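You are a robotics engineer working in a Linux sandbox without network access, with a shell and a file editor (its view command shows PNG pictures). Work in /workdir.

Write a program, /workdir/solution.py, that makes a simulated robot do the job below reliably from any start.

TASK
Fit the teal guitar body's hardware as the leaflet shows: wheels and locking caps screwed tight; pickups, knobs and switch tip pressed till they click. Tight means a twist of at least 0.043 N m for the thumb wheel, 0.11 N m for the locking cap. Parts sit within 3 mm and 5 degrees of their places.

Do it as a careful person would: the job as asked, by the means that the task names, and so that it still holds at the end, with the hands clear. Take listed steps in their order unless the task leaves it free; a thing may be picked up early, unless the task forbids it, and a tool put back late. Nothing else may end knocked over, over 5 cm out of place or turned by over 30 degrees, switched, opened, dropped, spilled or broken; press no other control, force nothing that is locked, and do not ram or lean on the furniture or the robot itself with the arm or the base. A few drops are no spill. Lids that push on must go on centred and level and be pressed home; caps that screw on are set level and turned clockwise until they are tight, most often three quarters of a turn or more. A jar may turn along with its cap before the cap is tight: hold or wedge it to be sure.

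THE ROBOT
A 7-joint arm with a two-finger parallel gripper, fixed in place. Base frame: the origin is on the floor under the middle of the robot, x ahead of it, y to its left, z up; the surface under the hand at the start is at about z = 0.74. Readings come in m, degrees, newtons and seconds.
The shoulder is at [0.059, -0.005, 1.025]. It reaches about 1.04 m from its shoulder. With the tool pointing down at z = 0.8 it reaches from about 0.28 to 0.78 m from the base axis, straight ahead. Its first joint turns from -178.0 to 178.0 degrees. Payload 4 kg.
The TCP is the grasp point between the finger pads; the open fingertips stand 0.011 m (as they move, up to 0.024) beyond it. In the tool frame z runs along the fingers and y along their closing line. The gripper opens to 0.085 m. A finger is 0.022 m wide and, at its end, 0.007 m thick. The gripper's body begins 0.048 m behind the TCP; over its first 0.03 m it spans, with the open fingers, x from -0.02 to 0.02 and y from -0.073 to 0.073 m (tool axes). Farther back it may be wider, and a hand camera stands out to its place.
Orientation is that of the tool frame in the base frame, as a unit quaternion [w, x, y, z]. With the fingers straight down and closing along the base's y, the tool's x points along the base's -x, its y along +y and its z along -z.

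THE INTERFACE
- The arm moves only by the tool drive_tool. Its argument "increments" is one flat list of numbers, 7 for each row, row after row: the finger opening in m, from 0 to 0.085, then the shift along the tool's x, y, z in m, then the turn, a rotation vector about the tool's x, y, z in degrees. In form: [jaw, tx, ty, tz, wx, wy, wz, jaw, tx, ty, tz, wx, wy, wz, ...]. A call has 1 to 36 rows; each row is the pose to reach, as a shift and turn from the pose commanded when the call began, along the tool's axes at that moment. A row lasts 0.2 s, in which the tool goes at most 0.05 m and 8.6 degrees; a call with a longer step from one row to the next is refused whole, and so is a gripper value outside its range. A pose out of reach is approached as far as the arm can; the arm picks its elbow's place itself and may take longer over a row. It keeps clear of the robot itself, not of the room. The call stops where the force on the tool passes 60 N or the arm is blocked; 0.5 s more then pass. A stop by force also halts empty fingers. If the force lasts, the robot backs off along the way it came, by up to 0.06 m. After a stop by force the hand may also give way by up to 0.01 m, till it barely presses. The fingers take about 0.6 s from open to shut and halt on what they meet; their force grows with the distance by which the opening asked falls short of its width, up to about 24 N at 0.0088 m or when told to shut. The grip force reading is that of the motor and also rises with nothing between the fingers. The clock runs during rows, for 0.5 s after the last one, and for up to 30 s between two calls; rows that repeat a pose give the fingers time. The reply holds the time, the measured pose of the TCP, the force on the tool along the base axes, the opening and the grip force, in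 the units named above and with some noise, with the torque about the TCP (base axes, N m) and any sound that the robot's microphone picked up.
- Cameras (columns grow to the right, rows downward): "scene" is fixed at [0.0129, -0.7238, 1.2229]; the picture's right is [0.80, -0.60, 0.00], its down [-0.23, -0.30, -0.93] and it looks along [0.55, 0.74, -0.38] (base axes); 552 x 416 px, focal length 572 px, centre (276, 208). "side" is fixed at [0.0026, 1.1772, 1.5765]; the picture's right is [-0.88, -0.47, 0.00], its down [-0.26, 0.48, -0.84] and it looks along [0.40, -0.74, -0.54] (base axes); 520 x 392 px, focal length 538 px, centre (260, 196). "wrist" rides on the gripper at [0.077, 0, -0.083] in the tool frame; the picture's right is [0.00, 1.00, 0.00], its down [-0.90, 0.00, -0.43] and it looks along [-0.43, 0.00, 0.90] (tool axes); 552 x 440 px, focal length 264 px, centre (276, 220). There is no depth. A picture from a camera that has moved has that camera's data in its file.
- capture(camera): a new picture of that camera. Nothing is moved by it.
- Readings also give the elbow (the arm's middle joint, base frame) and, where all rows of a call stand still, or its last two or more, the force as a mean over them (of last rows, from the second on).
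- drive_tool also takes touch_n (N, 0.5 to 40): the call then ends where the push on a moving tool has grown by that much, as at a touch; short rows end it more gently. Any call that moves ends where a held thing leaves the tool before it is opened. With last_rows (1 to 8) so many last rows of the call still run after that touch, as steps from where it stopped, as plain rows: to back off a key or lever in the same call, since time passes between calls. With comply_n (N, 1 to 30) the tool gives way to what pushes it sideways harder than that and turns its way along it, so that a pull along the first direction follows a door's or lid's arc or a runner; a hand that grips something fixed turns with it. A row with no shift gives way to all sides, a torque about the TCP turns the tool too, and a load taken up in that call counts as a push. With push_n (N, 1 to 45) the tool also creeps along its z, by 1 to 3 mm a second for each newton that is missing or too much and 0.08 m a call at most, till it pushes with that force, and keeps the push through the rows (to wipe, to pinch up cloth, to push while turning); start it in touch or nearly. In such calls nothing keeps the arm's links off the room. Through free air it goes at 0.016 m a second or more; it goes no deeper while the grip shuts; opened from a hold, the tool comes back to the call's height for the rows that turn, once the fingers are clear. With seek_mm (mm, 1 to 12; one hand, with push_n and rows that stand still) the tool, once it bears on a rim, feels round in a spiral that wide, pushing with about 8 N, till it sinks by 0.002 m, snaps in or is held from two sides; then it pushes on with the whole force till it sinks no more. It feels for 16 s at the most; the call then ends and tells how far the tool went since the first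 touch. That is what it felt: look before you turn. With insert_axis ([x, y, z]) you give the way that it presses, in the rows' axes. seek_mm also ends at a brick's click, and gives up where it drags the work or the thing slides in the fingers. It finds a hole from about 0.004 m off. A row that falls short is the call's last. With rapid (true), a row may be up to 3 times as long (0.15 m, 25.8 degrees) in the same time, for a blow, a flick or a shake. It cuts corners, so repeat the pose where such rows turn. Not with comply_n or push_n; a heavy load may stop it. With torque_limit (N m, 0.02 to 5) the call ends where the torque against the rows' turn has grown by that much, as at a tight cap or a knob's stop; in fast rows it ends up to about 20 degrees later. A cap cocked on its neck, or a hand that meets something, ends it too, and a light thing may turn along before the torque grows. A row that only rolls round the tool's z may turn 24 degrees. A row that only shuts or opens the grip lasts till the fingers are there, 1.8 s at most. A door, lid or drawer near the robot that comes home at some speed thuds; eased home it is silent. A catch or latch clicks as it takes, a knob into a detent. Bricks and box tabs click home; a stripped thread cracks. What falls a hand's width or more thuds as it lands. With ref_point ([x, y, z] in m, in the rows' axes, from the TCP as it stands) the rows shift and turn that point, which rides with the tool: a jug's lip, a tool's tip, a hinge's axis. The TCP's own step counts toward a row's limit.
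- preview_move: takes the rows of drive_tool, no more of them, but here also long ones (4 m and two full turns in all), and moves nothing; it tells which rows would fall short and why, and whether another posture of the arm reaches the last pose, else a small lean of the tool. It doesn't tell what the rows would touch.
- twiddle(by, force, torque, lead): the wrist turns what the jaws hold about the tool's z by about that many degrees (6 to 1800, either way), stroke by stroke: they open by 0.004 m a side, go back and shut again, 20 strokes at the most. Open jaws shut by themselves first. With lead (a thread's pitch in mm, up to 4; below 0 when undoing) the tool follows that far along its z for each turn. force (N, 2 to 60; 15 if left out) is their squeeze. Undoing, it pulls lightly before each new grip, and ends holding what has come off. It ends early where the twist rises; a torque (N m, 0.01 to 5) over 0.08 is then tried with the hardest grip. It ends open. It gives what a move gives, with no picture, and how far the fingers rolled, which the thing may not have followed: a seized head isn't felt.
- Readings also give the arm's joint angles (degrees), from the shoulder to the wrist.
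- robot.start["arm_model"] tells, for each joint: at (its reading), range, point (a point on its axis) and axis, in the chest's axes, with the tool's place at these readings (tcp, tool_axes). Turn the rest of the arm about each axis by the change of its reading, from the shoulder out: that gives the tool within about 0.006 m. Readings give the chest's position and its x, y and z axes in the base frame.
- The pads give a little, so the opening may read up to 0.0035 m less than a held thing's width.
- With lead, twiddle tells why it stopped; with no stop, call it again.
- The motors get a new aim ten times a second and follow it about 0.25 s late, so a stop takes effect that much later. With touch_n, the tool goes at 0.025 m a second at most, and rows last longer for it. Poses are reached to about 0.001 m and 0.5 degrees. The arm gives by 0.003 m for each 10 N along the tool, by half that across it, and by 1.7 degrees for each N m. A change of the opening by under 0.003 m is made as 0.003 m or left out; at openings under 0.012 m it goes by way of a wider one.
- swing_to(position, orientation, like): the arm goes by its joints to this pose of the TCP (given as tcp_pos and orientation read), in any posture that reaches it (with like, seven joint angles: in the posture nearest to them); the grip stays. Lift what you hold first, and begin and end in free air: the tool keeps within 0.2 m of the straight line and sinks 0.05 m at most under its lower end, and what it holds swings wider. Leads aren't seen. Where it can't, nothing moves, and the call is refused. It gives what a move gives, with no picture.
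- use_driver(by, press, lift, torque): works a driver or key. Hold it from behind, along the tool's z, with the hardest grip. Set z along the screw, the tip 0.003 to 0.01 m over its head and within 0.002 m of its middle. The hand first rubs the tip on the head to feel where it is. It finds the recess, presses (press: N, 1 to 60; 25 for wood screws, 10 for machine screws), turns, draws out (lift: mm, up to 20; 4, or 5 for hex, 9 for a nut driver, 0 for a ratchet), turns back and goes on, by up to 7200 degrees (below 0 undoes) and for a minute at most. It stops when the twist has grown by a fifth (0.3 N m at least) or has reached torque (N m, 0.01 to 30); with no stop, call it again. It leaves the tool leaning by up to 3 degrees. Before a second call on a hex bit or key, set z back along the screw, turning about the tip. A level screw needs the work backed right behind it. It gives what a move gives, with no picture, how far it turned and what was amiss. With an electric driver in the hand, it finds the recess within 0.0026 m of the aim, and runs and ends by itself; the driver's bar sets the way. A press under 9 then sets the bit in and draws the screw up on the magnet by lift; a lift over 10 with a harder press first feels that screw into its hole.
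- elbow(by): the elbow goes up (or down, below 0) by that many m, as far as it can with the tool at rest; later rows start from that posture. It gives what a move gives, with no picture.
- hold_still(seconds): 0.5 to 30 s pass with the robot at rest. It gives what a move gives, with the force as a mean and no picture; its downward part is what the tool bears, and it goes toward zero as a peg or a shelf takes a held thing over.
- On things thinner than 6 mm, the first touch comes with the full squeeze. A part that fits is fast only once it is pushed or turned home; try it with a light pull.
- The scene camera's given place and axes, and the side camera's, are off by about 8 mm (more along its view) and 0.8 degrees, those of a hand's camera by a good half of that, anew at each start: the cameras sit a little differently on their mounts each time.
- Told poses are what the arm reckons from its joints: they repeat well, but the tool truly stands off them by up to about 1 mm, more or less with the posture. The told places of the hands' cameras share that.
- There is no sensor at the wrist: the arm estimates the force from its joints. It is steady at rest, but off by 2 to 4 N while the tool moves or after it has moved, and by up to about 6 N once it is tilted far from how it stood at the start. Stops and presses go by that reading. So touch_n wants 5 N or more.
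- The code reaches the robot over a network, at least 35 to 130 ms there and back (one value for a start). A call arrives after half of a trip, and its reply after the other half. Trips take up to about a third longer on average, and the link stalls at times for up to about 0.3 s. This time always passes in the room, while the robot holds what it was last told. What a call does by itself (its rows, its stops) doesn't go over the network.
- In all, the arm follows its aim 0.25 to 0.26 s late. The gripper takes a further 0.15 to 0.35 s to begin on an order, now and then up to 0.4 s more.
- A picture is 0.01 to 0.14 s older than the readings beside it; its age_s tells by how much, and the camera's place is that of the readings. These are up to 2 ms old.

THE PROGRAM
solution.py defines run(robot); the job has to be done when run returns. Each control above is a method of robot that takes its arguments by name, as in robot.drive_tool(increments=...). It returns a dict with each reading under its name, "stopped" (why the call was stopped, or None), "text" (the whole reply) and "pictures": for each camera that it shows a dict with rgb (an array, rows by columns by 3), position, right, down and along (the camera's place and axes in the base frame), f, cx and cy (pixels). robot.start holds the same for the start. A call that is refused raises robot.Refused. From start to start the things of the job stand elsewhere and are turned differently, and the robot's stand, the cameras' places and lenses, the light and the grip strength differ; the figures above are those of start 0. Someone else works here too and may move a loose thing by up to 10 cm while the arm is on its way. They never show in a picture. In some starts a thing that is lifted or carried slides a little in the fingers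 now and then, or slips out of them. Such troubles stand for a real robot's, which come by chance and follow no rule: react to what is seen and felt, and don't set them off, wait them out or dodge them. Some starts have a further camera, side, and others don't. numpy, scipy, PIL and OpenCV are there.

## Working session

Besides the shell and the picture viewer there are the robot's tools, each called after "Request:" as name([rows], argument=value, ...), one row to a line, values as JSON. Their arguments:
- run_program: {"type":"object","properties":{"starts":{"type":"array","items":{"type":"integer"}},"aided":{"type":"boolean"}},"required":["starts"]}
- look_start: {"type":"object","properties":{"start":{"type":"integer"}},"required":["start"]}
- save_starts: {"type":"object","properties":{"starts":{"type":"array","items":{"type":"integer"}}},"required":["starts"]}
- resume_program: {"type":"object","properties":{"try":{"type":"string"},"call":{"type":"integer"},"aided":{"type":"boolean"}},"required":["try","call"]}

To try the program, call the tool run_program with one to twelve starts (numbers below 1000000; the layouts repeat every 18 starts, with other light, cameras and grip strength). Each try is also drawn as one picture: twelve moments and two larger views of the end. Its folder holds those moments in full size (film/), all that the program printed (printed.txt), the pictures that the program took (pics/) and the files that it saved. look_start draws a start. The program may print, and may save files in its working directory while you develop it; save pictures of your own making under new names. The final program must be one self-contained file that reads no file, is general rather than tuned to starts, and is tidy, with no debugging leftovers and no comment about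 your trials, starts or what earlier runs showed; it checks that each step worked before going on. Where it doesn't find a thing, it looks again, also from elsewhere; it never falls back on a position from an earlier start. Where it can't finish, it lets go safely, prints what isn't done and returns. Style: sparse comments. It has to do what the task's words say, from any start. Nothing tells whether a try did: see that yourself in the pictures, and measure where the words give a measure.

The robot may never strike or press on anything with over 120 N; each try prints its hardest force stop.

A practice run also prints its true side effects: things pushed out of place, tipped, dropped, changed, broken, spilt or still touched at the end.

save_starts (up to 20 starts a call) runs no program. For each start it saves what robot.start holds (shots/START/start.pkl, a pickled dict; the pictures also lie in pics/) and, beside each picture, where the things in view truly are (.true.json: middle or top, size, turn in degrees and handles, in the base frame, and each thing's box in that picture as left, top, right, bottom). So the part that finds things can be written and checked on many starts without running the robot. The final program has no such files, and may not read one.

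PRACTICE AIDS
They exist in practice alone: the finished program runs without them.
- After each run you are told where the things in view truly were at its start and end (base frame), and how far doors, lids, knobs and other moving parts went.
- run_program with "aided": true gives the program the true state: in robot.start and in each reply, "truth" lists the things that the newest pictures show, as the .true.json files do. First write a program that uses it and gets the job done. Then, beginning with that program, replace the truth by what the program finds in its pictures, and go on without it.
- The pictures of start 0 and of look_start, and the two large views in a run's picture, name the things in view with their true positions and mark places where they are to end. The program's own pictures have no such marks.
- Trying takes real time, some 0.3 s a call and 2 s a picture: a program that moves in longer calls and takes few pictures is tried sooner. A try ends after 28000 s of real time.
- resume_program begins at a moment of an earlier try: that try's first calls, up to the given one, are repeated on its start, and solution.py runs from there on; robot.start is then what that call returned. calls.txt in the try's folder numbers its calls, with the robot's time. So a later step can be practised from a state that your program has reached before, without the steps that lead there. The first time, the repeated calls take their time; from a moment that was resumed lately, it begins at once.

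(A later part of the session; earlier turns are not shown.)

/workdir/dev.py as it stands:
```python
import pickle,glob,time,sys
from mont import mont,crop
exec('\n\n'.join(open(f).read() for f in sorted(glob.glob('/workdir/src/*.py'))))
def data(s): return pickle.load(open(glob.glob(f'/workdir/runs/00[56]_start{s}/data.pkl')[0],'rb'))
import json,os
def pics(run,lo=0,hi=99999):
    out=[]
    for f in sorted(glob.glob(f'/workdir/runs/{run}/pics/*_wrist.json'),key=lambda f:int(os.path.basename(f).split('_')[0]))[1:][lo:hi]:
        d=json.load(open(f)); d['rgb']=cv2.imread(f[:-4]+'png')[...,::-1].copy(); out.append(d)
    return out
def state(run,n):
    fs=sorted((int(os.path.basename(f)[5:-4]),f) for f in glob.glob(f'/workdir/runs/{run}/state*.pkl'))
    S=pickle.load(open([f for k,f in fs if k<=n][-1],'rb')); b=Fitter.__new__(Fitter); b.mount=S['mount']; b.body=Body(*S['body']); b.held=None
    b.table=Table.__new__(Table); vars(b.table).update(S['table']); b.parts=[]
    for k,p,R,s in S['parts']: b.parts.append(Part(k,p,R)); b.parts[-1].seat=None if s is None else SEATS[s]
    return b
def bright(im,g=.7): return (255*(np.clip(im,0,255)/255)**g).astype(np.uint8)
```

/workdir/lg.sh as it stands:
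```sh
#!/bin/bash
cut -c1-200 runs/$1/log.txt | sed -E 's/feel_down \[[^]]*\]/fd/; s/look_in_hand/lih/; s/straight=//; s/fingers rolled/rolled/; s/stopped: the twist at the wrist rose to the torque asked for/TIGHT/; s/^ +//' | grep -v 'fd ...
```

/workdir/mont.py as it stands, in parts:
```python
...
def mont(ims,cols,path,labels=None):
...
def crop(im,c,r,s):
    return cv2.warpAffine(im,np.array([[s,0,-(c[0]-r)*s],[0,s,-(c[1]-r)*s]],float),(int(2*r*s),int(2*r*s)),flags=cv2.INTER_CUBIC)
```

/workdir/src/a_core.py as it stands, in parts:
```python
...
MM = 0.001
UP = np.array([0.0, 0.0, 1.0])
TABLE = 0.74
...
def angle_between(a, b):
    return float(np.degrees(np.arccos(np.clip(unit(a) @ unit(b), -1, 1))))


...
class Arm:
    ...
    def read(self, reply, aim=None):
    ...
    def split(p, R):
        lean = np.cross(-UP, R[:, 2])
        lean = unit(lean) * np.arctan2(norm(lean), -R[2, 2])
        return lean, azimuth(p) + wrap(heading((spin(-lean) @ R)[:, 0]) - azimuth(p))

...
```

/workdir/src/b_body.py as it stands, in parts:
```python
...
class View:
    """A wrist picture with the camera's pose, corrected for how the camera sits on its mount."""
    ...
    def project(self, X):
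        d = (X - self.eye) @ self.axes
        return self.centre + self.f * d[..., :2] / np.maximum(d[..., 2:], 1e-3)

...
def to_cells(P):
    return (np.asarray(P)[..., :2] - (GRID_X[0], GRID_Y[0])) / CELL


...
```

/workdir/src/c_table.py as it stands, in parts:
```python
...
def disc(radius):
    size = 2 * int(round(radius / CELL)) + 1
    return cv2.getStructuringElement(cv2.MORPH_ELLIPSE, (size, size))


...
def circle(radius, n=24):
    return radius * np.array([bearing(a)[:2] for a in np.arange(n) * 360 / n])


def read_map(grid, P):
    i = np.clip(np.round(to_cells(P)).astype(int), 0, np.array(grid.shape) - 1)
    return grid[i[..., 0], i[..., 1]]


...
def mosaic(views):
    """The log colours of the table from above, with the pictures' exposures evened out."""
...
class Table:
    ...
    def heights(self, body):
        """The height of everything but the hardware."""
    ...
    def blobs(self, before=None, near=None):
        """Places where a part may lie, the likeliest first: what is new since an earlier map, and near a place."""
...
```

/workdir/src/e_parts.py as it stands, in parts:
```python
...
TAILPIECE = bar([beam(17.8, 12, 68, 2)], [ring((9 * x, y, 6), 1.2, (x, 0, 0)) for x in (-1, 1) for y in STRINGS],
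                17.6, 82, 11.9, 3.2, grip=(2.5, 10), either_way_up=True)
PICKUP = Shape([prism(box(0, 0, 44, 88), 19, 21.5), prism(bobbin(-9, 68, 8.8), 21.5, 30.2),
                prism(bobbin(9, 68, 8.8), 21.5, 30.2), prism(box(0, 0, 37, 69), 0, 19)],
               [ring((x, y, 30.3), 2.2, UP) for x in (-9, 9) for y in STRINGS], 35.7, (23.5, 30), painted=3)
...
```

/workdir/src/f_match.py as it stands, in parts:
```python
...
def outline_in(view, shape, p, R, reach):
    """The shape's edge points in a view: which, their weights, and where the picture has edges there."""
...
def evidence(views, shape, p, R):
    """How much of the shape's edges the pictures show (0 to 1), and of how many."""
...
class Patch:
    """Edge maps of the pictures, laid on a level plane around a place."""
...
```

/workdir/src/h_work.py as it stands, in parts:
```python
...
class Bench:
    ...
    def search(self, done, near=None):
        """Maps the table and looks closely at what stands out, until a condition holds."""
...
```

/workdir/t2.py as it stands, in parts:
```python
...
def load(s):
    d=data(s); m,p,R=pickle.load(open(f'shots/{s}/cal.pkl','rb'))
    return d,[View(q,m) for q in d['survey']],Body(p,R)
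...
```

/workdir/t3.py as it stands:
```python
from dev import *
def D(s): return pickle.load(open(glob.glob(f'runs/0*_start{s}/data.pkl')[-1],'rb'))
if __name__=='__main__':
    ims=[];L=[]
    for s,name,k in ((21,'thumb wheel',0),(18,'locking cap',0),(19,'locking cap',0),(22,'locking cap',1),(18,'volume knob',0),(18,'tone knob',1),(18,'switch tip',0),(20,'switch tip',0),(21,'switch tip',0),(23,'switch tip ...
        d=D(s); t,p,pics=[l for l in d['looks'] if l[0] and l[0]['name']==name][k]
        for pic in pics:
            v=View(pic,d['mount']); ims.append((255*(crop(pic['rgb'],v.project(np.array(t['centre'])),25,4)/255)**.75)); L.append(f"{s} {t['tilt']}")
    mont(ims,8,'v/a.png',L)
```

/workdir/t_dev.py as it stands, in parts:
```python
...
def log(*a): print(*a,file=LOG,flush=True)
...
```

```bash
cd /workdir && cat t4.py t6.py mont.py; ./lg.sh 014_start49 | sed -n 1,200p | grep -n -A40 'fit \[saddle' | head -70
```

```text
from t3 import *
SH={'thumb wheel':WHEEL,'locking cap':CAP,'saddle bridge':BRIDGE,'stop tailpiece':TAILPIECE,'guitar pickup':PICKUP,'volume knob':KNOB,'tone knob':KNOB,'switch tip':TIP}
def draw(v,sh,p,R,r,s,hidden=None,g=.7):
    c=v.project(p); im=np.ascontiguousarray((255*(np.clip(crop(v.image,c,r,s),0,255)/255)**g).astype(np.uint8))
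    k,w,q,n,off,st=outline_in(v,sh,p,R,1.5)
    for a,o,t in zip((q-c+r)*s,off,st): cv2.circle(im,tuple((a*8).astype(int)),8,(0,255,0) if abs(o)<.8 and t>.08 else (255,0,0),-1,shift=3)
    return im
if __name__=='__main__':
    out=[]
    for s in range(18,24):
        d=D(s); o=[]
        for t,p0,pics in d['looks']:
            if not t: continue
            vs=[View(q,d['mount']) for q in pics]; sh=SH[t['name']]; t0=time.time(); P=Patch(vs,p0,TABLE)
            H=[refine(vs,sh,*h) for lean in (0,1) for h in P.search(sh,lean,3)]
            E=[evidence(vs,sh,*h) for h in H]; k=np.argmax([(e-.3)*n for e,n in E]); p,R=H[k]
            tt=min([u for q in pics for u in q['truth'] if u['name']==t['name']],key=lambda u:norm(p0-u['centre']))
            err=(p-tt['centre'])*1e3; tilt=angle_between(R[:,2],UP); out.append((s,t['name'],tt,p,R))
            bad=norm(err)>3 or abs(tilt-tt['tilt'])>4
            o.append(f"{t['name'].split()[-1][:4]} {E[k][0]:.2f}"+(f" BAD{err.round(1)} {tilt:.0f}/{tt['tilt']}" if bad else f" {norm(err):.1f}"))
        print(s,'; '.join(o),round(time.time()-t0,1),flush=True)
    pickle.dump(out,open('fits.pkl','wb'))
from t4 import *
cv2.setNumThreads(1)
for s in map(int,sys.argv[1:]):
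    d=D(s); body=Body(*d['body']); H=Table([View(q,d['mount']) for q in d['survey']],body).heights(body); parts=[t for t in d['truth'] if t['name'] in SH]; o=[]; t0=time.time()
    for i,(t,p0,pics) in enumerate(d['looks']):
        if len(pics)<2: continue
        vs=[View(q,d['mount']) for q in pics]; hit=False
        for f in recognise(vs,p0,H,H,list(KINDS),[]):
            near=[u for u in parts if u['name'].split()[-1]==f.kind.split()[-1] and ('pickup' in f.kind or u['name']==f.kind) and norm(f.p-u['centre'])<.005]
            if not near: o.append(f"FALSE({i}:{t and t['name'][-4:]}) {f.kind} {f.score:.2f} T{f.tilt:.0f}"); continue
            u=near[0]; tt=min(u['tilt'],180-u['tilt']) if f.shape.either_way_up else u['tilt']
            if t and u['centre']==t['centre']:
                hit=True; o.append(f"{f.kind[:4]} {f.score:.2f}"+(f" TILT {f.tilt:.0f}/{tt}" if abs(f.tilt-tt)>3 else ''))
        if t and not hit: o.append(f"MISS({i}) {t['name']}")
    print(s,'; '.join(o),round(time.time()-t0),flush=True)
import cv2,numpy as np
def mont(ims,cols,path,labels=None):
    h=max(i.shape[0] for i in ims); w=max(i.shape[1] for i in ims)
    rows=(len(ims)+cols-1)//cols
    M=np.zeros((rows*h,cols*w,3),np.uint8)
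    for k,i in enumerate(ims):
        if i.ndim==2: i=np.dstack([i]*3)
        i=np.ascontiguousarray(i[...,::-1]).astype(np.uint8)
        if labels is not None: cv2.putText(i,str(labels[k]),(3,14),0,0.45,(0,255,255),1)
        M[k//cols*h:k//cols*h+i.shape[0],k%cols*w:k%cols*w+i.shape[1]]=i
    cv2.imwrite(path,M)
def proj(p,X):
    d=np.asarray(X)-p['position']; z=d@p['along']
    return np.stack([p['cx']+p['f']*(d@p['right'])/z,p['cy']+p['f']*(d@p['down'])/z],-1)
def crop(im,c,r,s):
    return cv2.warpAffine(im,np.array([[s,0,-(c[0]-r)*s],[0,s,-(c[1]-r)*s]],float),(int(2*r*s),int(2*r*s)),flags=cv2.INTER_CUBIC)
48:c338 p100 fit [saddle bridge -48,0]
49-c338 p100 fetch saddle bridge
50-c338 p100 pick <saddle bridge [0.4476, 0.4299, 0.7466] T87 s0.67> G(False tilt3 yaw-4 jaw0.027 off[8.0, -0.0, 21.3]) -> True w0.0133 j[52.0, 51.0, 8.0, 81.0, -11.0, 46.0, -43.0]
51-c344 p101 put_down 
52-c345 p101 fd -> 0.0060 
53-c349 p101 look_at [0.6179, 0.3431, 0.7594] -> (<saddle bridge [0.6203, 0.3497, 0.7557] T90 s0.71>) 
54-c361 p105 pick <saddle bridge [0.6203, 0.3497, 0.7557] T90 s0.71> G(False tilt0 yaw-20 jaw0.027 off[0.0, 0.0, 21.3]) -> True w0.0129 j[37.0, 63.0, 14.0, 53.0, -13.0, 65.0, -45.0]
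55-c367 p106 put_down 
56-c368 p106 fd -> 0.0055 
57-c372 p106 look_at [0.6178, 0.3433, 0.7589] -> (<saddle bridge [0.6151, 0.3469, 0.756] T93 s0.68>) 
58-c384 p110 pick <saddle bridge [0.6151, 0.3469, 0.756] T93 s0.68> G(False tilt3 yaw21 jaw0.027 off[0.0, -0.0, 21.3]) -> True w0.0133 j[37.0, 63.0, 10.0, 53.0, -7.0, 66.0, -8.0]
59-c390 p111 put_down 
60-c391 p111 fd -> 0.0059 
61-c395 p111 look_at [0.6184, 0.3427, 0.7592] -> (<saddle bridge [0.6165, 0.3479, 0.7559] T93 s0.68>) 
62-c407 p115 pick <saddle bridge [0.6165, 0.3479, 0.7559] T93 s0.68> G(False tilt3 yaw20 jaw0.027 off[0.0, -0.0, 21.3]) -> True w0.0133 j[38.0, 63.0, 12.0, 52.0, -9.0, 67.0, -9.0]
63-c413 p116 put_down 
64-! drive_tool  [0.6182, 0.3428, 0.8184] 0.0 [-1.4, -0.9, -0.7] ['stopped in row 5: the held thing left the tool; the commanded pose is now t']
65-put_down RAISED Trouble stopped in row 5: the held thing left the tool
66-fetch RAISED Trouble stopped in row 5: the held thing left the tool
67-c414 p116 recover 
68-c416 p116 fetch saddle bridge
69-c416 p116 look_at [0.6172, 0.3459, 0.756] -> (<saddle bridge [0.6175, 0.3383, 0.7557] T90 s0.69>) 
70-c428 p120 pick <saddle bridge [0.6175, 0.3383, 0.7557] T90 s0.69> G(False tilt0 yaw12 jaw0.027 off[-0.0, 0.0, 21.3]) -> True w0.0129 j[38.0, 62.0, 17.0, 55.0, -16.0, 65.0, -10.0]
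71-c434 p121 put_down 
72-c435 p121 fd -> 0.0065 
73-c439 p121 look_at [0.6182, 0.3432, 0.7598] -> (<saddle bridge [0.6156, 0.3494, 0.7559] T92 s0.67>) 
74-c451 p125 pick <saddle bridge [0.6156, 0.3494, 0.7559] T92 s0.67> G(False tilt2 yaw20 jaw0.027 off[0.0, 0.0, 21.3]) -> False w0.0266 j[41.0, 61.0, 21.0, 51.0, -18.0, 71.0, -4.0]
75-c454 p126 look_at [0.6156, 0.3494, 0.7559] -> (<saddle bridge [0.6156, 0.3498, 0.7556] T91 s0.68>) 
76-c466 p130 pick <saddle bridge [0.6156, 0.3498, 0.7556] T91 s0.68> G(False tilt1 yaw20 jaw0.027 off[0.0, 0.0, 21.3]) -> True w0.0129 j[42.0, 64.0, 25.0, 53.0, -23.0, 67.0, -1.0]
77-c472 p131 put_down 
78-c473 p131 fd -> 0.0055 
79-c477 p131 look_at [0.6185, 0.3433, 0.7589] -> (<saddle bridge [0.6164, 0.3471, 0.7558] T93 s0.66>) 
80-c489 p135 pick <saddle bridge [0.6164, 0.3471, 0.7558] T93 s0.66> G(False tilt3 yaw20 jaw0.027 off[0.0, -0.0, 21.3]) -> True w0.0133 j[44.0, 64.0, 27.0, 53.0, -23.0, 68.0, -2.0]
81-c495 p136 put_down 
82-c496 p136 fd -> 0.0053 
83-c500 p136 look_at [0.6181, 0.3431, 0.7586] -> (<saddle bridge [0.6164, 0.3477, 0.7557] T92 s0.67>) 
84-c512 p140 pick <saddle bridge [0.6164, 0.3477, 0.7557] T92 s0.67> G(False tilt2 yaw20 jaw0.027 off[0.0, 0.0, 21.3]) -> True w0.0129 j[43.0, 64.0, 27.0, 53.0, -24.0, 68.0, -1.0]
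85-c518 p141 put_down 
86-c519 p141 fd -> 0.0059 
87-c523 p141 look_at [0.6184, 0.3433, 0.7593] -> (<saddle bridge [0.6161, 0.3475, 0.756] T94 s0.65>) 
88-c535 p145 pick <saddle bridge [0.6161, 0.3475, 0.756] T94 s0.65> G(False tilt4 yaw20 jaw0.027 off[0.0, -0.0, 21.3]) -> False w0.0278 j[44.0, 62.0, 29.0, 51.0, -23.0, 73.0, -2.0]
```

```bash
cd /workdir && export OMP_NUM_THREADS=1 OPENBLAS_NUM_THREADS=1 && cat > t11.py <<'E'
from dev import *
run=sys.argv[1]; F=state(run,100)
vs=[View(q,F.mount) for q in pics(run,0,18)]
col=mosaic(vs); im=np.clip(np.exp(col)*1.0,0,255); im=bright(im*200/np.percentile(im,90))
T=F.table
o=np.clip(T.odd*1500,0,255).astype(np.uint8); o=np.dstack([o,o,np.maximum(o,(T.clutter>0)*70+(T.ground>TABLE+MM)*40).astype(np.uint8)])
for k,b in enumerate(T.blobs()[:30]):
    i,j=to_cells(b).astype(int); cv2.putText(o,str(k),(int(j)+6,int(i)),0,.35,(255,255,0),1)
mont([im[100:],o[100:]],1,'v/a.png')
E
python3 t11.py 014_start48; ./lg.sh 014_start48 | sed -n 70,200p
```

```text
c994 p327 look_at [0.5955, 0.6685, 0.751] -> () 
c1009 p332 look_at [0.7365, -0.452, 0.751] -> () 
c1021 p336 look_at [0.5385, -0.239, 0.751] -> () 
c1045 p344 look_at [0.606, -0.239, 0.751] -> () 
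c1069 p352 look_at [0.564, -0.239, 0.751] -> () 
c1093 p360 look_at [0.9615, 0.6535, 0.751] -> () 
c1093 p360 look_at [0.537, 0.274, 0.751] -> () 
c1105 p364 look_at [0.7275, -0.7445, 0.751] -> () 
c1115 p367 look_at [0.4395, -0.5885, 0.751] -> () 
c1127 p371 look_at [0.6705, 0.022, 0.7873] -> () 
c1139 p375 look_at [0.5055, -0.287, 0.751] -> () 
c1151 p379 look_at [0.693, -0.4565, 0.751] -> () 
c1163 p383 look_at [0.8445, -0.701, 0.751] -> () 
c1163 p383 fit [thumb wheel -48,37]
c1163 p383 fetch thumb wheel
c1163 p383 pick <thumb wheel [0.6546, 0.3295, 0.7529] T0 s0.81> G(True tilt0 yaw23 jaw0.035 off[0.0, 0.0, 21.5]) -> True w0.0201 j[24.0, 67.0, -15.0, 44.0, 14.0, 70.0, -12.0]
c1169 p384 set_on [thumb wheel -48,37]
c1169 p384 lih  -> (V 0.0001 0.7638) 
c1172 p385 lih  -> (V -0.0000 0.8399) 
c1175 p386 fd -> 0.0027 tool xy [-0.7 -0.4] h 4.4 F[0.6, 1.9, 1.5]
c1177 p386 screw [thumb wheel -48,37] 0.0047
! twiddle  [0.6824, 0.0797, 0.8106] 0.0313 [0.6, 1.8, 1.1] ['rolled: 900.0']
! twiddle  [0.6823, 0.0798, 0.8099] 0.0307 [0.9, 1.7, 1.1] ['rolled: 144.0', 'TIGHT']
! twiddle  [0.6823, 0.0798, 0.81] 0.0319 [0.2, 1.6, 1.8] ['rolled: 2.0', 'TIGHT']
c1185 p386 height_on [thumb wheel -48,37] -> 0.0029 (0.8619 [-0.3, -0.1, 0.6] 0.2750)
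c1197 p390 fit [thumb wheel -48,-37]
c1197 p390 rise  -> None 
c1199 p390 fetch thumb wheel
c1199 p390 pick <thumb wheel [0.5726, 0.3317, 0.7527] T0 s0.78> G(True tilt0 yaw26 jaw0.035 off[0.0, 0.0, 21.5]) -> True w0.0201 j[29.0, 57.0, -8.0, 67.0, 8.0, 56.0, -12.0]
c1205 p391 set_on [thumb wheel -48,-37]
c1205 p391 lih  -> (V -0.0004 0.7606) 
c1208 p392 lih  -> (V -0.0001 0.6881) 
c1211 p393 fd -> 0.0171 tool xy [0.3 0.1] h 18.8 F[0.5, 1.1, 1.4]
c1214 p393 fd -> 0.0030 tool xy [-0.5 -0.4] h 4.7 F[0.3, 1.3, 2.0]
c1216 p393 screw [thumb wheel -48,-37] 0.0047
! twiddle  [0.6085, 0.0799, 0.8101] 0.0313 [1.4, 1.6, 2.0] ['rolled: 910.0']
! twiddle  [0.6079, 0.0796, 0.8098] 0.0307 [1.1, 1.5, 1.6] ['rolled: 144.0', 'TIGHT']
! twiddle  [0.6077, 0.0794, 0.8099] 0.0319 [1.6, 1.5, 0.9] ['rolled: 2.0', 'TIGHT']
c1224 p393 height_on [thumb wheel -48,-37] -> 0.0031 (0.8460 [0.1, 0.0, 0.8] 0.4668)
c1236 p397 fit [saddle bridge -48,0]
c1236 p397 fetch saddle bridge
c1236 p397 pick <saddle bridge [0.5732, 0.2737, 0.7531] T19 s0.69> G(False tilt0 yaw17 jaw0.032 off[-0.1, 0.0, 22.2]) -> True w0.0152 j[28.0, 53.0, -0.0, 76.0, 0.0, 52.0, -11.0]
c1242 p398 put_down 
c1243 p398 fd -> 0.0063 
c1246 p398 look_at [0.5371, 0.3522, 0.7567] -> (<saddle bridge [0.537, 0.3513, 0.7551] T0 s0.73>) 
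c1258 p402 pick <saddle bridge [0.537, 0.3513, 0.7551] T0 s0.73> G(True tilt0 yaw79 jaw0.028 off[0.0, 0.0, 19.9]) -> True w0.0139 j[28.0, 56.0, -16.0, 72.0, 17.0, 55.0, 32.0]
c1264 p403 set_on [saddle bridge -48,0]
c1264 p403 lih  -> (V 0.0006 0.6524) 
c1267 p404 lih  -> (V -0.0001 0.5997) 
c1270 p405 fd -> 0.0117 tool xy [-0.3 -0.3] h 19.2 F[-0.1, 0.5, 1.3]
c1273 p405 fd -> 0.0125 tool xy [0.5 0.1] h 20.0 F[-0.2, 1.9, 3.2]
c1276 p405 fd -> 0.0032 tool xy [-0.6  0.3] h 10.7 F[0.9, 0.6, 2.9]
c1279 p405 height_on [saddle bridge -48,0] -> 0.0112 (0.7885 [-0.0, -0.5, 0.7] 0.1612)
c1291 p409 fit [stop tailpiece -96,0]
c1291 p409 rise  -> None 
c1293 p409 fetch stop tailpiece
c1293 p409 search _
c1293 p409 rise  -> None 
c1293 p409 map_table  -> None (None, '[0.6452, 0.0314, 0.7816]', [-0.4, -0.5, -0.6, 0.3, -3.9, -0.6])
c1350 p427 look_at [0.936, -0.6755, 0.751] -> () 
c1350 p427 look_at [0.7575, -0.749, 0.751] -> () 
c1359 p430 look_at [0.7425, -0.281, 0.751] -> () 
c1383 p438 look_at [0.612, 0.2365, 0.751] -> () 
c1395 p442 look_at [0.852, 0.6685, 0.751] -> () 
c1401 p444 rise  -> None 
c1401 p444 map_table  -> None (None, '[0.6452, 0.0314, 0.7816]', [-0.4, -0.5, -0.6, 0.3, -3.9, -0.6])
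c1458 p462 look_at [0.903, 0.6685, 0.751] -> () 
c1458 p462 look_at [0.7125, 0.6685, 0.751] -> () 
c1473 p467 look_at [0.789, 0.67, 0.751] -> () 
c1482 p470 look_at [0.6825, 0.6685, 0.751] -> () 
c1497 p475 look_at [0.585, -0.239, 0.751] -> () 
c1521 p483 look_at [0.63, -0.173, 0.751] -> () 
c1533 p487 rise  -> None 
c1533 p487 map_table  -> None (None, '[0.6452, 0.0314, 0.7816]', [-0.4, -0.5, -0.6, 0.3, -3.9, -0.6])
c1590 p505 look_at [0.933, 0.6625, 0.751] -> () 
c1590 p505 look_at [0.7095, -0.1895, 0.751] -> () 
c1602 p509 look_at [0.8655, 0.661, 0.751] -> () 
c1608 p511 look_at [0.828, 0.6655, 0.751] -> () 
c1617 p514 look_at [0.57, -0.7475, 0.751] -> () 
c1632 p519 look_at [0.615, 0.2695, 0.751] -> () 
c1644 p523 look_at [0.828, -0.7445, 0.751] -> () 
c1644 p523 look_at [0.4485, 0.6565, 0.751] -> () 
c1656 p527 look_at [0.4395, -0.515, 0.751] -> () 
c1669 p531 look_at [0.4395, -0.5435, 0.751] -> () 
c1681 p535 look_at [0.6645, 0.67, 0.751] -> () 
c1697 p540 look_at [0.588, 0.2755, 0.751] -> () 
c1709 p544 rise  -> None 
c1709 p544 map_table  -> None (None, '[0.6452, 0.0314, 0.7816]', [-0.4, -0.5, -0.6, 0.3, -3.9, -0.6])
c1766 p562 look_at [0.9225, -0.6995, 0.751] -> () 
c1766 p562 look_at [0.933, -0.617, 0.751] -> () 
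c1766 p562 look_at [0.933, -0.6725, 0.751] -> () 
c1766 p562 look_at [0.81, 0.667, 0.751] -> () 
c1775 p565 look_at [0.9075, -0.6605, 0.751] -> () 
c1775 p565 look_at [0.876, 0.6655, 0.751] -> () 
c1775 p565 look_at [0.6105, -0.1205, 0.7871] -> () 
c1787 p569 look_at [0.7485, 0.6685, 0.751] -> () 
c1802 p574 look_at [0.645, -0.3485, 0.751] -> () 
c1814 p578 look_at [0.846, 0.484, 0.751] -> () 
c1829 p583 look_at [0.5565, 0.4675, 0.751] -> () 
c1841 p587 look_at [0.831, 0.5005, 0.751] -> () 
c1856 p592 look_at [0.7155, 0.6685, 0.751] -> () 
c1871 p597 look_at [0.588, -0.4115, 0.751] -> () 
c1883 p601 look_at [0.648, 0.085, 0.7871] -> () 
c1895 p605 look_at [0.771, -0.275, 0.751] -> () 
c1919 p613 look_at [0.594, -0.347, 0.751] -> () 
c1931 p617 look_at [0.6135, -0.2405, 0.751] -> () 
c1955 p625 look_at [0.684, -0.236, 0.751] -> () 
c1979 p633 look_at [0.552, -0.2405, 0.751] -> () 
c2003 p641 look_at [0.591, -0.239, 0.751] -> () 
c2027 p649 look_at [0.6315, 0.2395, 0.751] -> () 
c2039 p653 look_at [0.438, -0.644, 0.751] -> () 
c2051 p657 look_at [0.906, -0.6335, 0.751] -> () 
c2051 p657 look_at [0.7455, -0.2795, 0.751] -> (<cream pickup [0.7192, -0.2406, 0.7645] T0 s0.62>) 
c2075 p665 look_at [0.5535, 0.277, 0.751] -> () 
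c2087 p669 look_at [0.645, -0.398, 0.751] -> () 
c2099 p673 look_at [0.882, -0.7055, 0.751] -> () 
c2099 p673 look_at [0.6945, -0.6605, 0.751] -> () 
c2114 p678 look_at [0.6855, 0.238, 0.751] -> () 
c2126 p682 look_at [0.4395, 0.553, 0.751] -> () 
c2138 p686 look_at [0.6915, -0.5285, 0.751] -> () 
c2150 p690 look_at [0.5085, -0.2465, 0.751] -> () 
c2174 p698 look_at [0.612, 0.022, 0.7871] -> () 
c2186 p702 look_at [0.912, 0.0025, 0.751] -> () 
c2201 p707 look_at [0.6945, -0.602, 0.751] -> () 
c2216 p712 look_at [0.8835, -0.632, 0.751] -> () 
c2222 p714 look_at [0.537, -0.7475, 0.751] -> () 
c2237 p719 look_at [0.621, -0.164, 0.751] -> () 
c2249 p723 look_at [0.7515, -0.155, 0.7871] -> () 
c2261 p727 look_at [0.654, -0.0815, 0.7871] -> () 
fetch RAISED Unfinished no stop tailpiece was found
fit RAISED Unfinished no stop tailpiece was found
```

View /workdir/v/a.png

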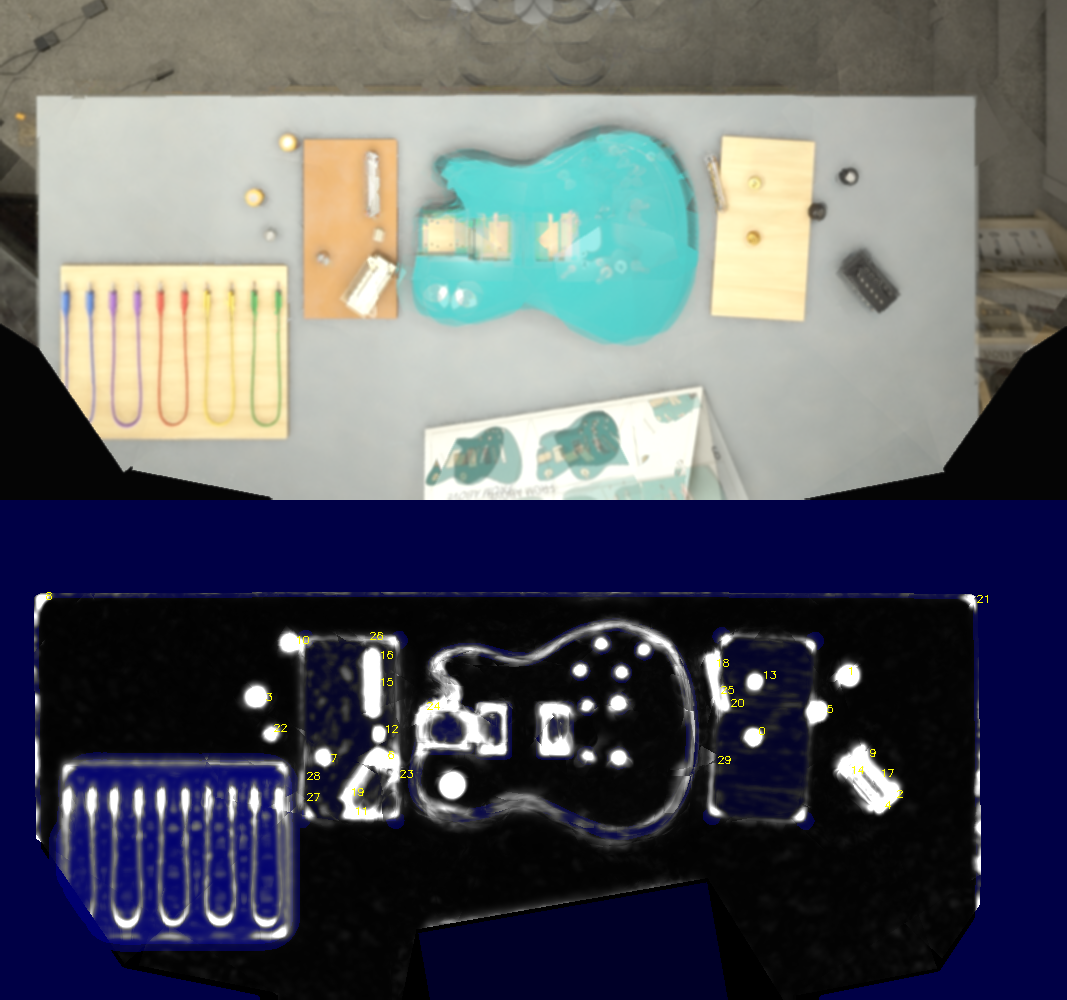

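```bash
cd /workdir && export OMP_NUM_THREADS=1 OPENBLAS_NUM_THREADS=1 && cat > t12.py <<'E'
from dev import *
def draw(v,sh,p,R,r,s,g=1):
    c=v.project(p); im=np.ascontiguousarray((255*(np.clip(crop(v.image,c,r,s),0,255)/255)**g).astype(np.uint8))
    k,w,q,n,off,st=outline_in(v,sh,p,R,1.5)
    for a,o,t in zip((q-c+r)*s,off,st): cv2.circle(im,tuple((a*8).astype(int)),8,(0,200,0) if abs(o)<.8 and t>.08 else (255,0,0),-1,shift=3)
    return im
def best(vs,tg,sh,F):
    G=F.table.heights(F.body); P=Patch(vs,np.array(tg),float(read_map(G,np.array(tg))))
    H=P.search(sh); E=[evidence(vs,sh,*h) for h in H]; k=np.argmax([(e-.3)*n for e,n in E]); return H[k],E[k]
if __name__=='__main__':
    run='014_start48'; F=state(run,100); ims=[]
    for lo,tg,sh,r in ((352,(.564,-.239,.751),TAILPIECE,65),(51,(.687,-.227,.751),PICKUP,80)):
        vs=[View(q,F.mount) for q in pics(run,lo,lo+4)]
        (p,R),e=best(vs,tg,sh,F); print(p,angle_between(R[:,2],UP),e,[round(evidence([v],sh,p,R)[0],2) for v in vs])
        ims+=[crop(v.image,v.project(p),r,160/r).clip(0,255) for v in vs]+[draw(v,sh,p,R,r,160/r) for v in vs]
    mont(ims,4,'v/a.png')
E
python3 t12.py
```

```text
[ 0.57335614 -0.24149805  0.75427688] 179.53004210144007 (np.float64(0.5622262127851915), np.float64(496.6)) [np.float64(0.62), np.float64(0.51), np.float64(0.53), np.float64(0.59)]
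[ 0.71931185 -0.24078971  0.76446478] 0.3568295415253181 (np.float64(0.5899692328360887), np.float64(608.6)) [np.float64(0.51), np.float64(0.63), np.float64(0.51), np.float64(0.7)]
```

View /workdir/v/a.png

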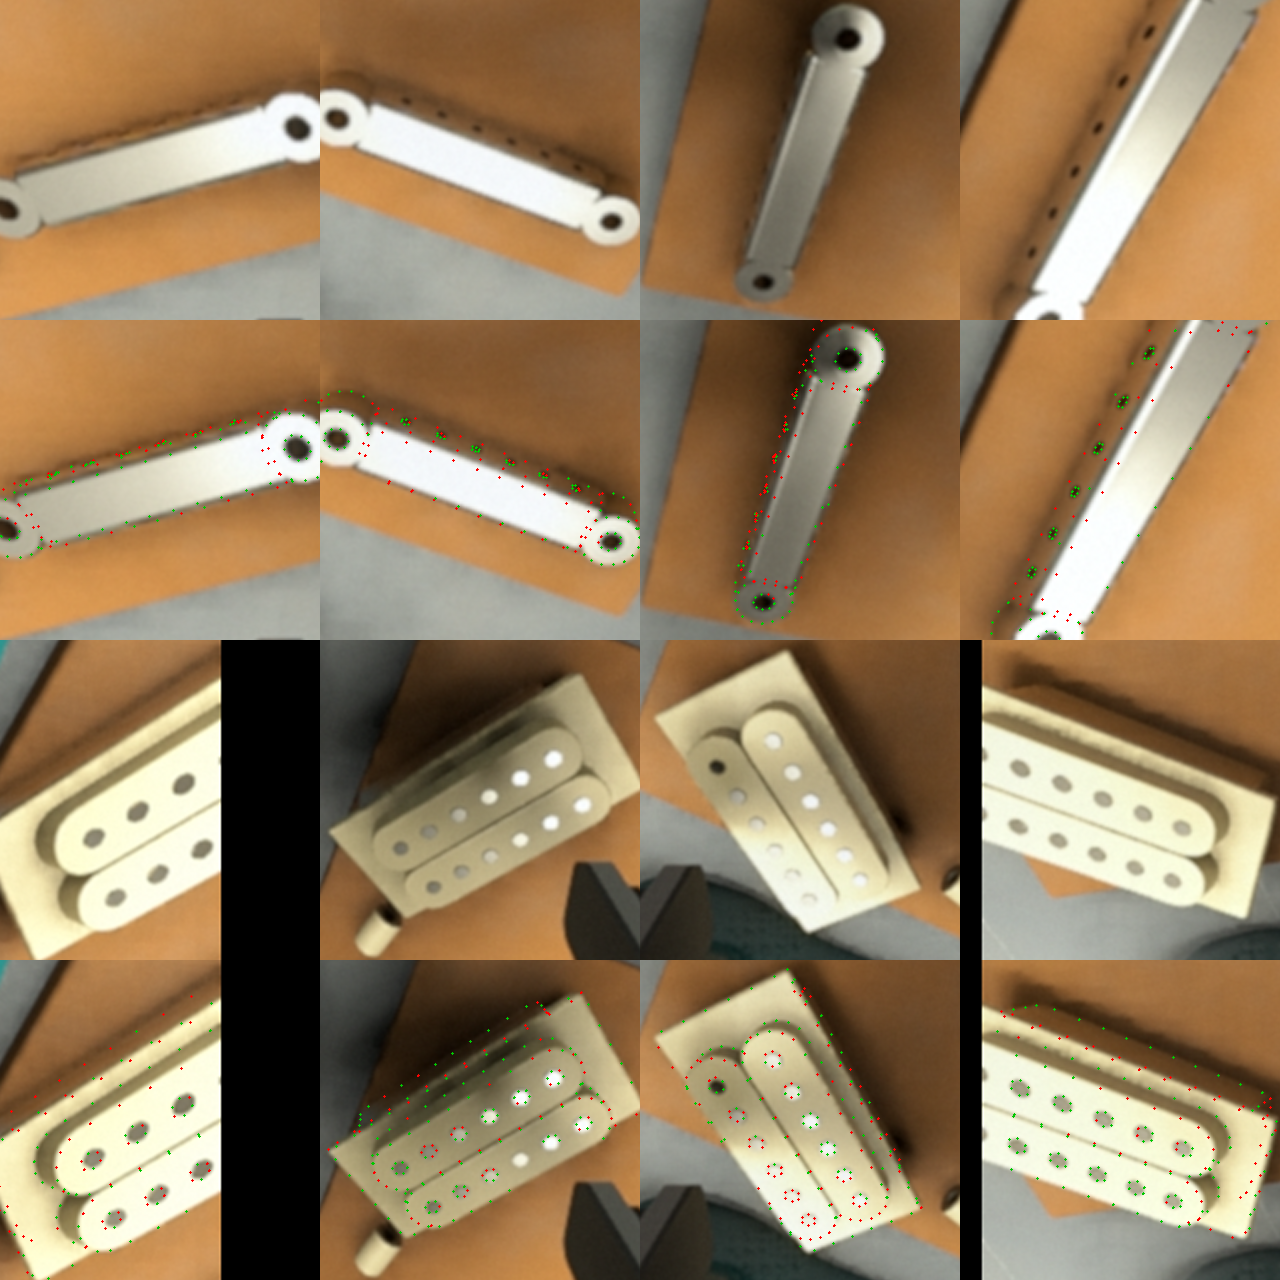

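```bash
cd /workdir && ls shots | tr '\n' ' '; ls shots/$(ls shots | head -1); ls runs | tr '\n' ' '; cat runs/014_start48/printed.txt | head; ls runs/014_start48/pics | head; df -h . | tail -1; cat t3.py
```

```text
0 1 10 11 12 13 14 15 16 17 2 3 4 5 6 7 8 9 cal.pkl
pics
start.pkl
002_start5 003_start5 004_start5 005_start0 005_start1 005_start2 005_start3 005_start4 005_start5 006_start10 006_start11 006_start12 006_start13 006_start14 006_start15 006_start16 006_start17 006_start6 006_start7 006_start8 006_start9 007_start11 008_start11 009_start18 009_start19 009_start20 009_start21 009_start22 009_start23 010_start28 010_start30 010_start31 010_start34 011_start29 011_start35 012_start11 013_start11 014_start36 014_start37 014_start38 014_start40 014_start46 014_start48 014_start49 014_start52 Stopped: no stop tailpiece was found. Not fitted: stop tailpiece, locking cap, locking cap, black pickup, cream pickup, volume knob, volume knob, tone knob, tone knob, switch tip.
000_scene.json
000_scene.png
000_side.json
000_side.png
000_wrist.json
000_wrist.png
006_wrist.json
006_wrist.png
010_wrist.json
010_wrist.png
/dev/vda        252G  5.7G   76G   8% /
from dev import *
def D(s): return pickle.load(open(glob.glob(f'runs/0*_start{s}/data.pkl')[-1],'rb'))
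if __name__=='__main__':
    ims=[];L=[]
    for s,name,k in ((21,'thumb wheel',0),(18,'locking cap',0),(19,'locking cap',0),(22,'locking cap',1),(18,'volume knob',0),(18,'tone knob',1),(18,'switch tip',0),(20,'switch tip',0),(21,'switch tip',0),(23,'switch tip',0)):
        d=D(s); t,p,pics=[l for l in d['looks'] if l[0] and l[0]['name']==name][k]
        for pic in pics:
            v=View(pic,d['mount']); ims.append((255*(crop(pic['rgb'],v.project(np.array(t['centre'])),25,4)/255)**.75)); L.append(f"{s} {t['tilt']}")
    mont(ims,8,'v/a.png',L)
```

```bash
cd /workdir && ls shots/12/pics; python3 - <<'E'
import json,glob
for f in glob.glob('shots/12/pics/*.true.json'):
    d=json.load(open(f)); print(f,type(d),len(d))
    if 'scene' in f:
        for t in (d if isinstance(d,list) else d['things']): print({k:t[k] for k in t if k in('name','centre','tilt','turn','size')})
E
```

```text
000_scene.json
000_scene.png
000_scene.true.json
000_side.json
000_side.png
000_side.true.json
000_wrist.json
000_wrist.png
000_wrist.true.json
shots/12/pics/000_wrist.true.json <class 'dict'> 2
shots/12/pics/000_side.true.json <class 'dict'> 2
shots/12/pics/000_scene.true.json <class 'dict'> 2
{'name': 'guitar body', 'centre': [0.643, 0.03, 0.773], 'size': [0.412, 0.308, 0.066], 'tilt': 0}
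{'name': 'saddle bridge', 'centre': [0.573, 0.274, 0.754], 'size': [0.014, 0.088, 0.013], 'tilt': 24}
{'name': 'stop tailpiece', 'centre': [0.573, -0.241, 0.755], 'size': [0.018, 0.1, 0.012], 'tilt': 0}
{'name': 'thumb wheel', 'centre': [0.572, 0.332, 0.753], 'size': [0.02, 0.021, 0.008], 'tilt': 0}
{'name': 'locking cap', 'centre': [0.683, -0.315, 0.756], 'size': [0.018, 0.018, 0.014], 'tilt': 0}
{'name': 'thumb wheel', 'centre': [0.654, 0.33, 0.753], 'size': [0.02, 0.021, 0.008], 'tilt': 0}
{'name': 'locking cap', 'centre': [0.651, -0.395, 0.747], 'size': [0.018, 0.018, 0.014], 'tilt': 0}
{'name': 'guitar pickup', 'centre': [0.719, -0.24, 0.764], 'size': [0.044, 0.088, 0.031], 'tilt': 0}
{'name': 'guitar pickup', 'centre': [0.718, 0.501, 0.755], 'size': [0.044, 0.088, 0.031], 'tilt': 0}
{'name': 'volume knob', 'centre': [0.513, -0.367, 0.747], 'size': [0.025, 0.025, 0.014], 'tilt': 0}
{'name': 'volume knob', 'centre': [0.595, -0.418, 0.747], 'size': [0.025, 0.025, 0.014], 'tilt': 0}
{'name': 'tone knob', 'centre': [0.616, 0.425, 0.752], 'size': [0.025, 0.025, 0.014], 'tilt': 30}
{'name': 'tone knob', 'centre': [0.564, 0.474, 0.747], 'size': [0.025, 0.025, 0.014], 'tilt': 0}
{'name': 'switch tip', 'centre': [0.648, -0.231, 0.755], 'size': [0.012, 0.012, 0.017], 'tilt': 88}
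{'name': 'beige hardware board', 'centre': [0.642, 0.345, 0.744], 'size': [0.14, 0.27, 0.009], 'tilt': 0}
```

```bash
cd /workdir && export OMP_NUM_THREADS=1 OPENBLAS_NUM_THREADS=1 && cat > ds.py <<'E'
from dev import *
import re
cv2.setNumThreads(1)
SHP={'thumb wheel':'WHEEL','locking cap':'CAP','saddle bridge':'BRIDGE','stop tailpiece':'TAILPIECE','guitar pickup':'PICKUP','volume knob':'KNOB','tone knob':'KNOB','switch tip':'TIP'}
def truth(run):
    s=int(run.split('start')[1])%18; T=[]
    for f in glob.glob(f'/workdir/shots/{s}/pics/*.true.json'):
        for t in json.load(open(f))['things']:
            if t['name'] in SHP and all(norm(np.array(t['centre'])-u['centre'])>.002 for u in T): T.append(t)
    return T
def looks(run,upto=' fit '):
    L=[]; lines=open(f'/workdir/runs/{run}/log.txt').read().split('\n')
    for i,l in enumerate(lines):
        if upto and upto in l: break
        m=re.match(r' *c(\d+) p(\d+) look_at (\[[^]]*\])',l)
        if m:
            nx=[int(re.search(r'c\d+ p(\d+)',x).group(1)) for x in lines[i+1:i+12] if re.search(r'c\d+ p(\d+)',x)]
            if nx and 1<nx[0]-int(m.group(2))<11: L.append((int(m.group(1)),int(m.group(2)),nx[0],np.array(eval(m.group(3))),l))
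    return L
if __name__=='__main__':
  for run in sys.argv[1:]:
    F=state(run,110); G=F.table.heights(F.body); floor=cv2.erode(G,disc(.0045)); out=[]
    for c,lo,hi,tg,l in looks(run)[:45]:
        vs=[View(q,F.mount) for q in pics(run,lo,min(hi,lo+5))]; P=Patch(vs,tg,float(read_map(G,tg)))
        for v in vs: v.scene=floor
        out.append((lo,min(hi,lo+5),tg,{n:P.search(globals()[n]) for n in set(SHP.values())}))
    pickle.dump(out,open(f'runs/{run}/cands.pkl','wb')); print(run,len(out),flush=True)
E
(python3 ds.py 011_start29 011_start35 014_start36 014_start37 014_start38 > ds1.log 2>&1 &); timeout 570 python3 ds.py 014_start40 014_start46 014_start48 014_start49 014_start52; cat ds1.log
```

```text
014_start40 14
014_start46 14
014_start48 45
014_start49 14
014_start52 12
011_start29 13
011_start35 32
014_start36 15
```

```bash
cd /workdir && export OMP_NUM_THREADS=1 OPENBLAS_NUM_THREADS=1 && ./lg.sh 014_start49 | head -20 && cat > t13.py <<'E'
from ds import *
from t12 import draw
ims=[]
for run,name in (('014_start49','stop tailpiece'),('014_start49','saddle bridge'),('014_start36','stop tailpiece')):
    F=state(run,110); t=[t for t in truth(run) if t['name']==name][0]; print(t)
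    c,lo,hi,tg,l=[x for x in looks(run) if name in x[4]][0]
    vs=[View(q,F.mount) for q in pics(run,lo,lo+4)]
    ims+=[bright(crop(v.image,v.project(np.array(t['centre'])),80,2.2),.8) for v in vs]
mont(ims,4,'v/a.png')
E
python3 t13.py
```

```text
c0 p0 search _
c0 p0 rise  -> None 
c0 p0 map_table  -> None (None, '[0.595, 0.0317, 0.7813]', [4.1, 0.3, 3.3, -1.7, -4.3, -5.5])
c78 p25 look_at [0.594, 0.496, 0.751] -> (<thumb wheel [0.5957, 0.496, 0.7436] T0 s0.89>) 
c90 p29 look_at [0.6285, 0.3925, 0.751] -> (<thumb wheel [0.6291, 0.3936, 0.7528] T0 s0.92>) 
c102 p33 look_at [0.5895, -0.431, 0.751] -> (<volume knob [0.5847, -0.4385, 0.7465] T0 s0.91>) 
c114 p37 look_at [0.492, -0.386, 0.751] -> (<volume knob [0.4896, -0.3842, 0.7466] T0 s0.89>) 
c126 p41 look_at [0.648, -0.287, 0.751] -> (<locking cap [0.642, -0.2903, 0.7554] T0 s0.92>) 
c138 p45 look_at [0.4965, 0.448, 0.751] -> (<saddle bridge [0.4476, 0.4299, 0.7466] T87 s0.67> <tone knob [0.4946, 0.4586, 0.7466] T0 s0.86>) 
c150 p49 look_at [0.471, -0.323, 0.751] -> (<locking cap [0.4679, -0.323, 0.7553] T0 s0.86>) 
c162 p53 look_at [0.555, 0.3955, 0.751] -> (<tone knob [0.5601, 0.3977, 0.7555] T0 s0.87>) 
c174 p57 look_at [0.627, -0.2525, 0.751] -> (<switch tip [0.6252, -0.2515, 0.7546] T89 s0.83>) 
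c186 p61 look_at [0.8295, -0.2195, 0.751] -> (<cream pickup [0.7951, -0.245, 0.7552] T0 s0.76>) 
c198 p65 look_at [0.552, -0.191, 0.751] -> (<stop tailpiece [0.523, -0.1895, 0.7487] T90 s0.69>) 
c210 p69 look_at [0.591, -0.089, 0.7865] -> () 
c222 p73 look_at [0.399, -0.7385, 0.751] -> () 
c234 p77 look_at [0.543, 0.3535, 0.751] -> (<black pickup [0.5281, 0.3095, 0.7647] T0 s0.79>) 
c246 p81 fit [thumb wheel -48,37]
c246 p81 fetch thumb wheel
c246 p81 pick <thumb wheel [0.6291, 0.3936, 0.7528] T0 s0.92> G(True tilt0 yaw32 jaw0.035 off[0.0, 0.0, 21.5]) -> True w0.0207 j[36.0, 69.0, 7.0, 38.0, -6.0, 73.0, -0.0]
{'name': 'stop tailpiece', 'centre': [0.523, -0.19, 0.749], 'size': [0.018, 0.1, 0.012], 'yaw': -92.0, 'tilt': 90, 'foot_top_z': [0.74, 0.758]}
{'name': 'saddle bridge', 'centre': [0.448, 0.43, 0.747], 'size': [0.014, 0.088, 0.013], 'yaw': 85.0, 'tilt': 90, 'foot_top_z': [0.74, 0.754], 'box': [326, 238, 341, 287]}
{'name': 'stop tailpiece', 'centre': [0.497, -0.104, 0.755], 'size': [0.018, 0.1, 0.012], 'yaw': 76.0, 'tilt': 0, 'foot_top_z': [0.749, 0.761], 'box': [358, 130, 398, 201]}
```

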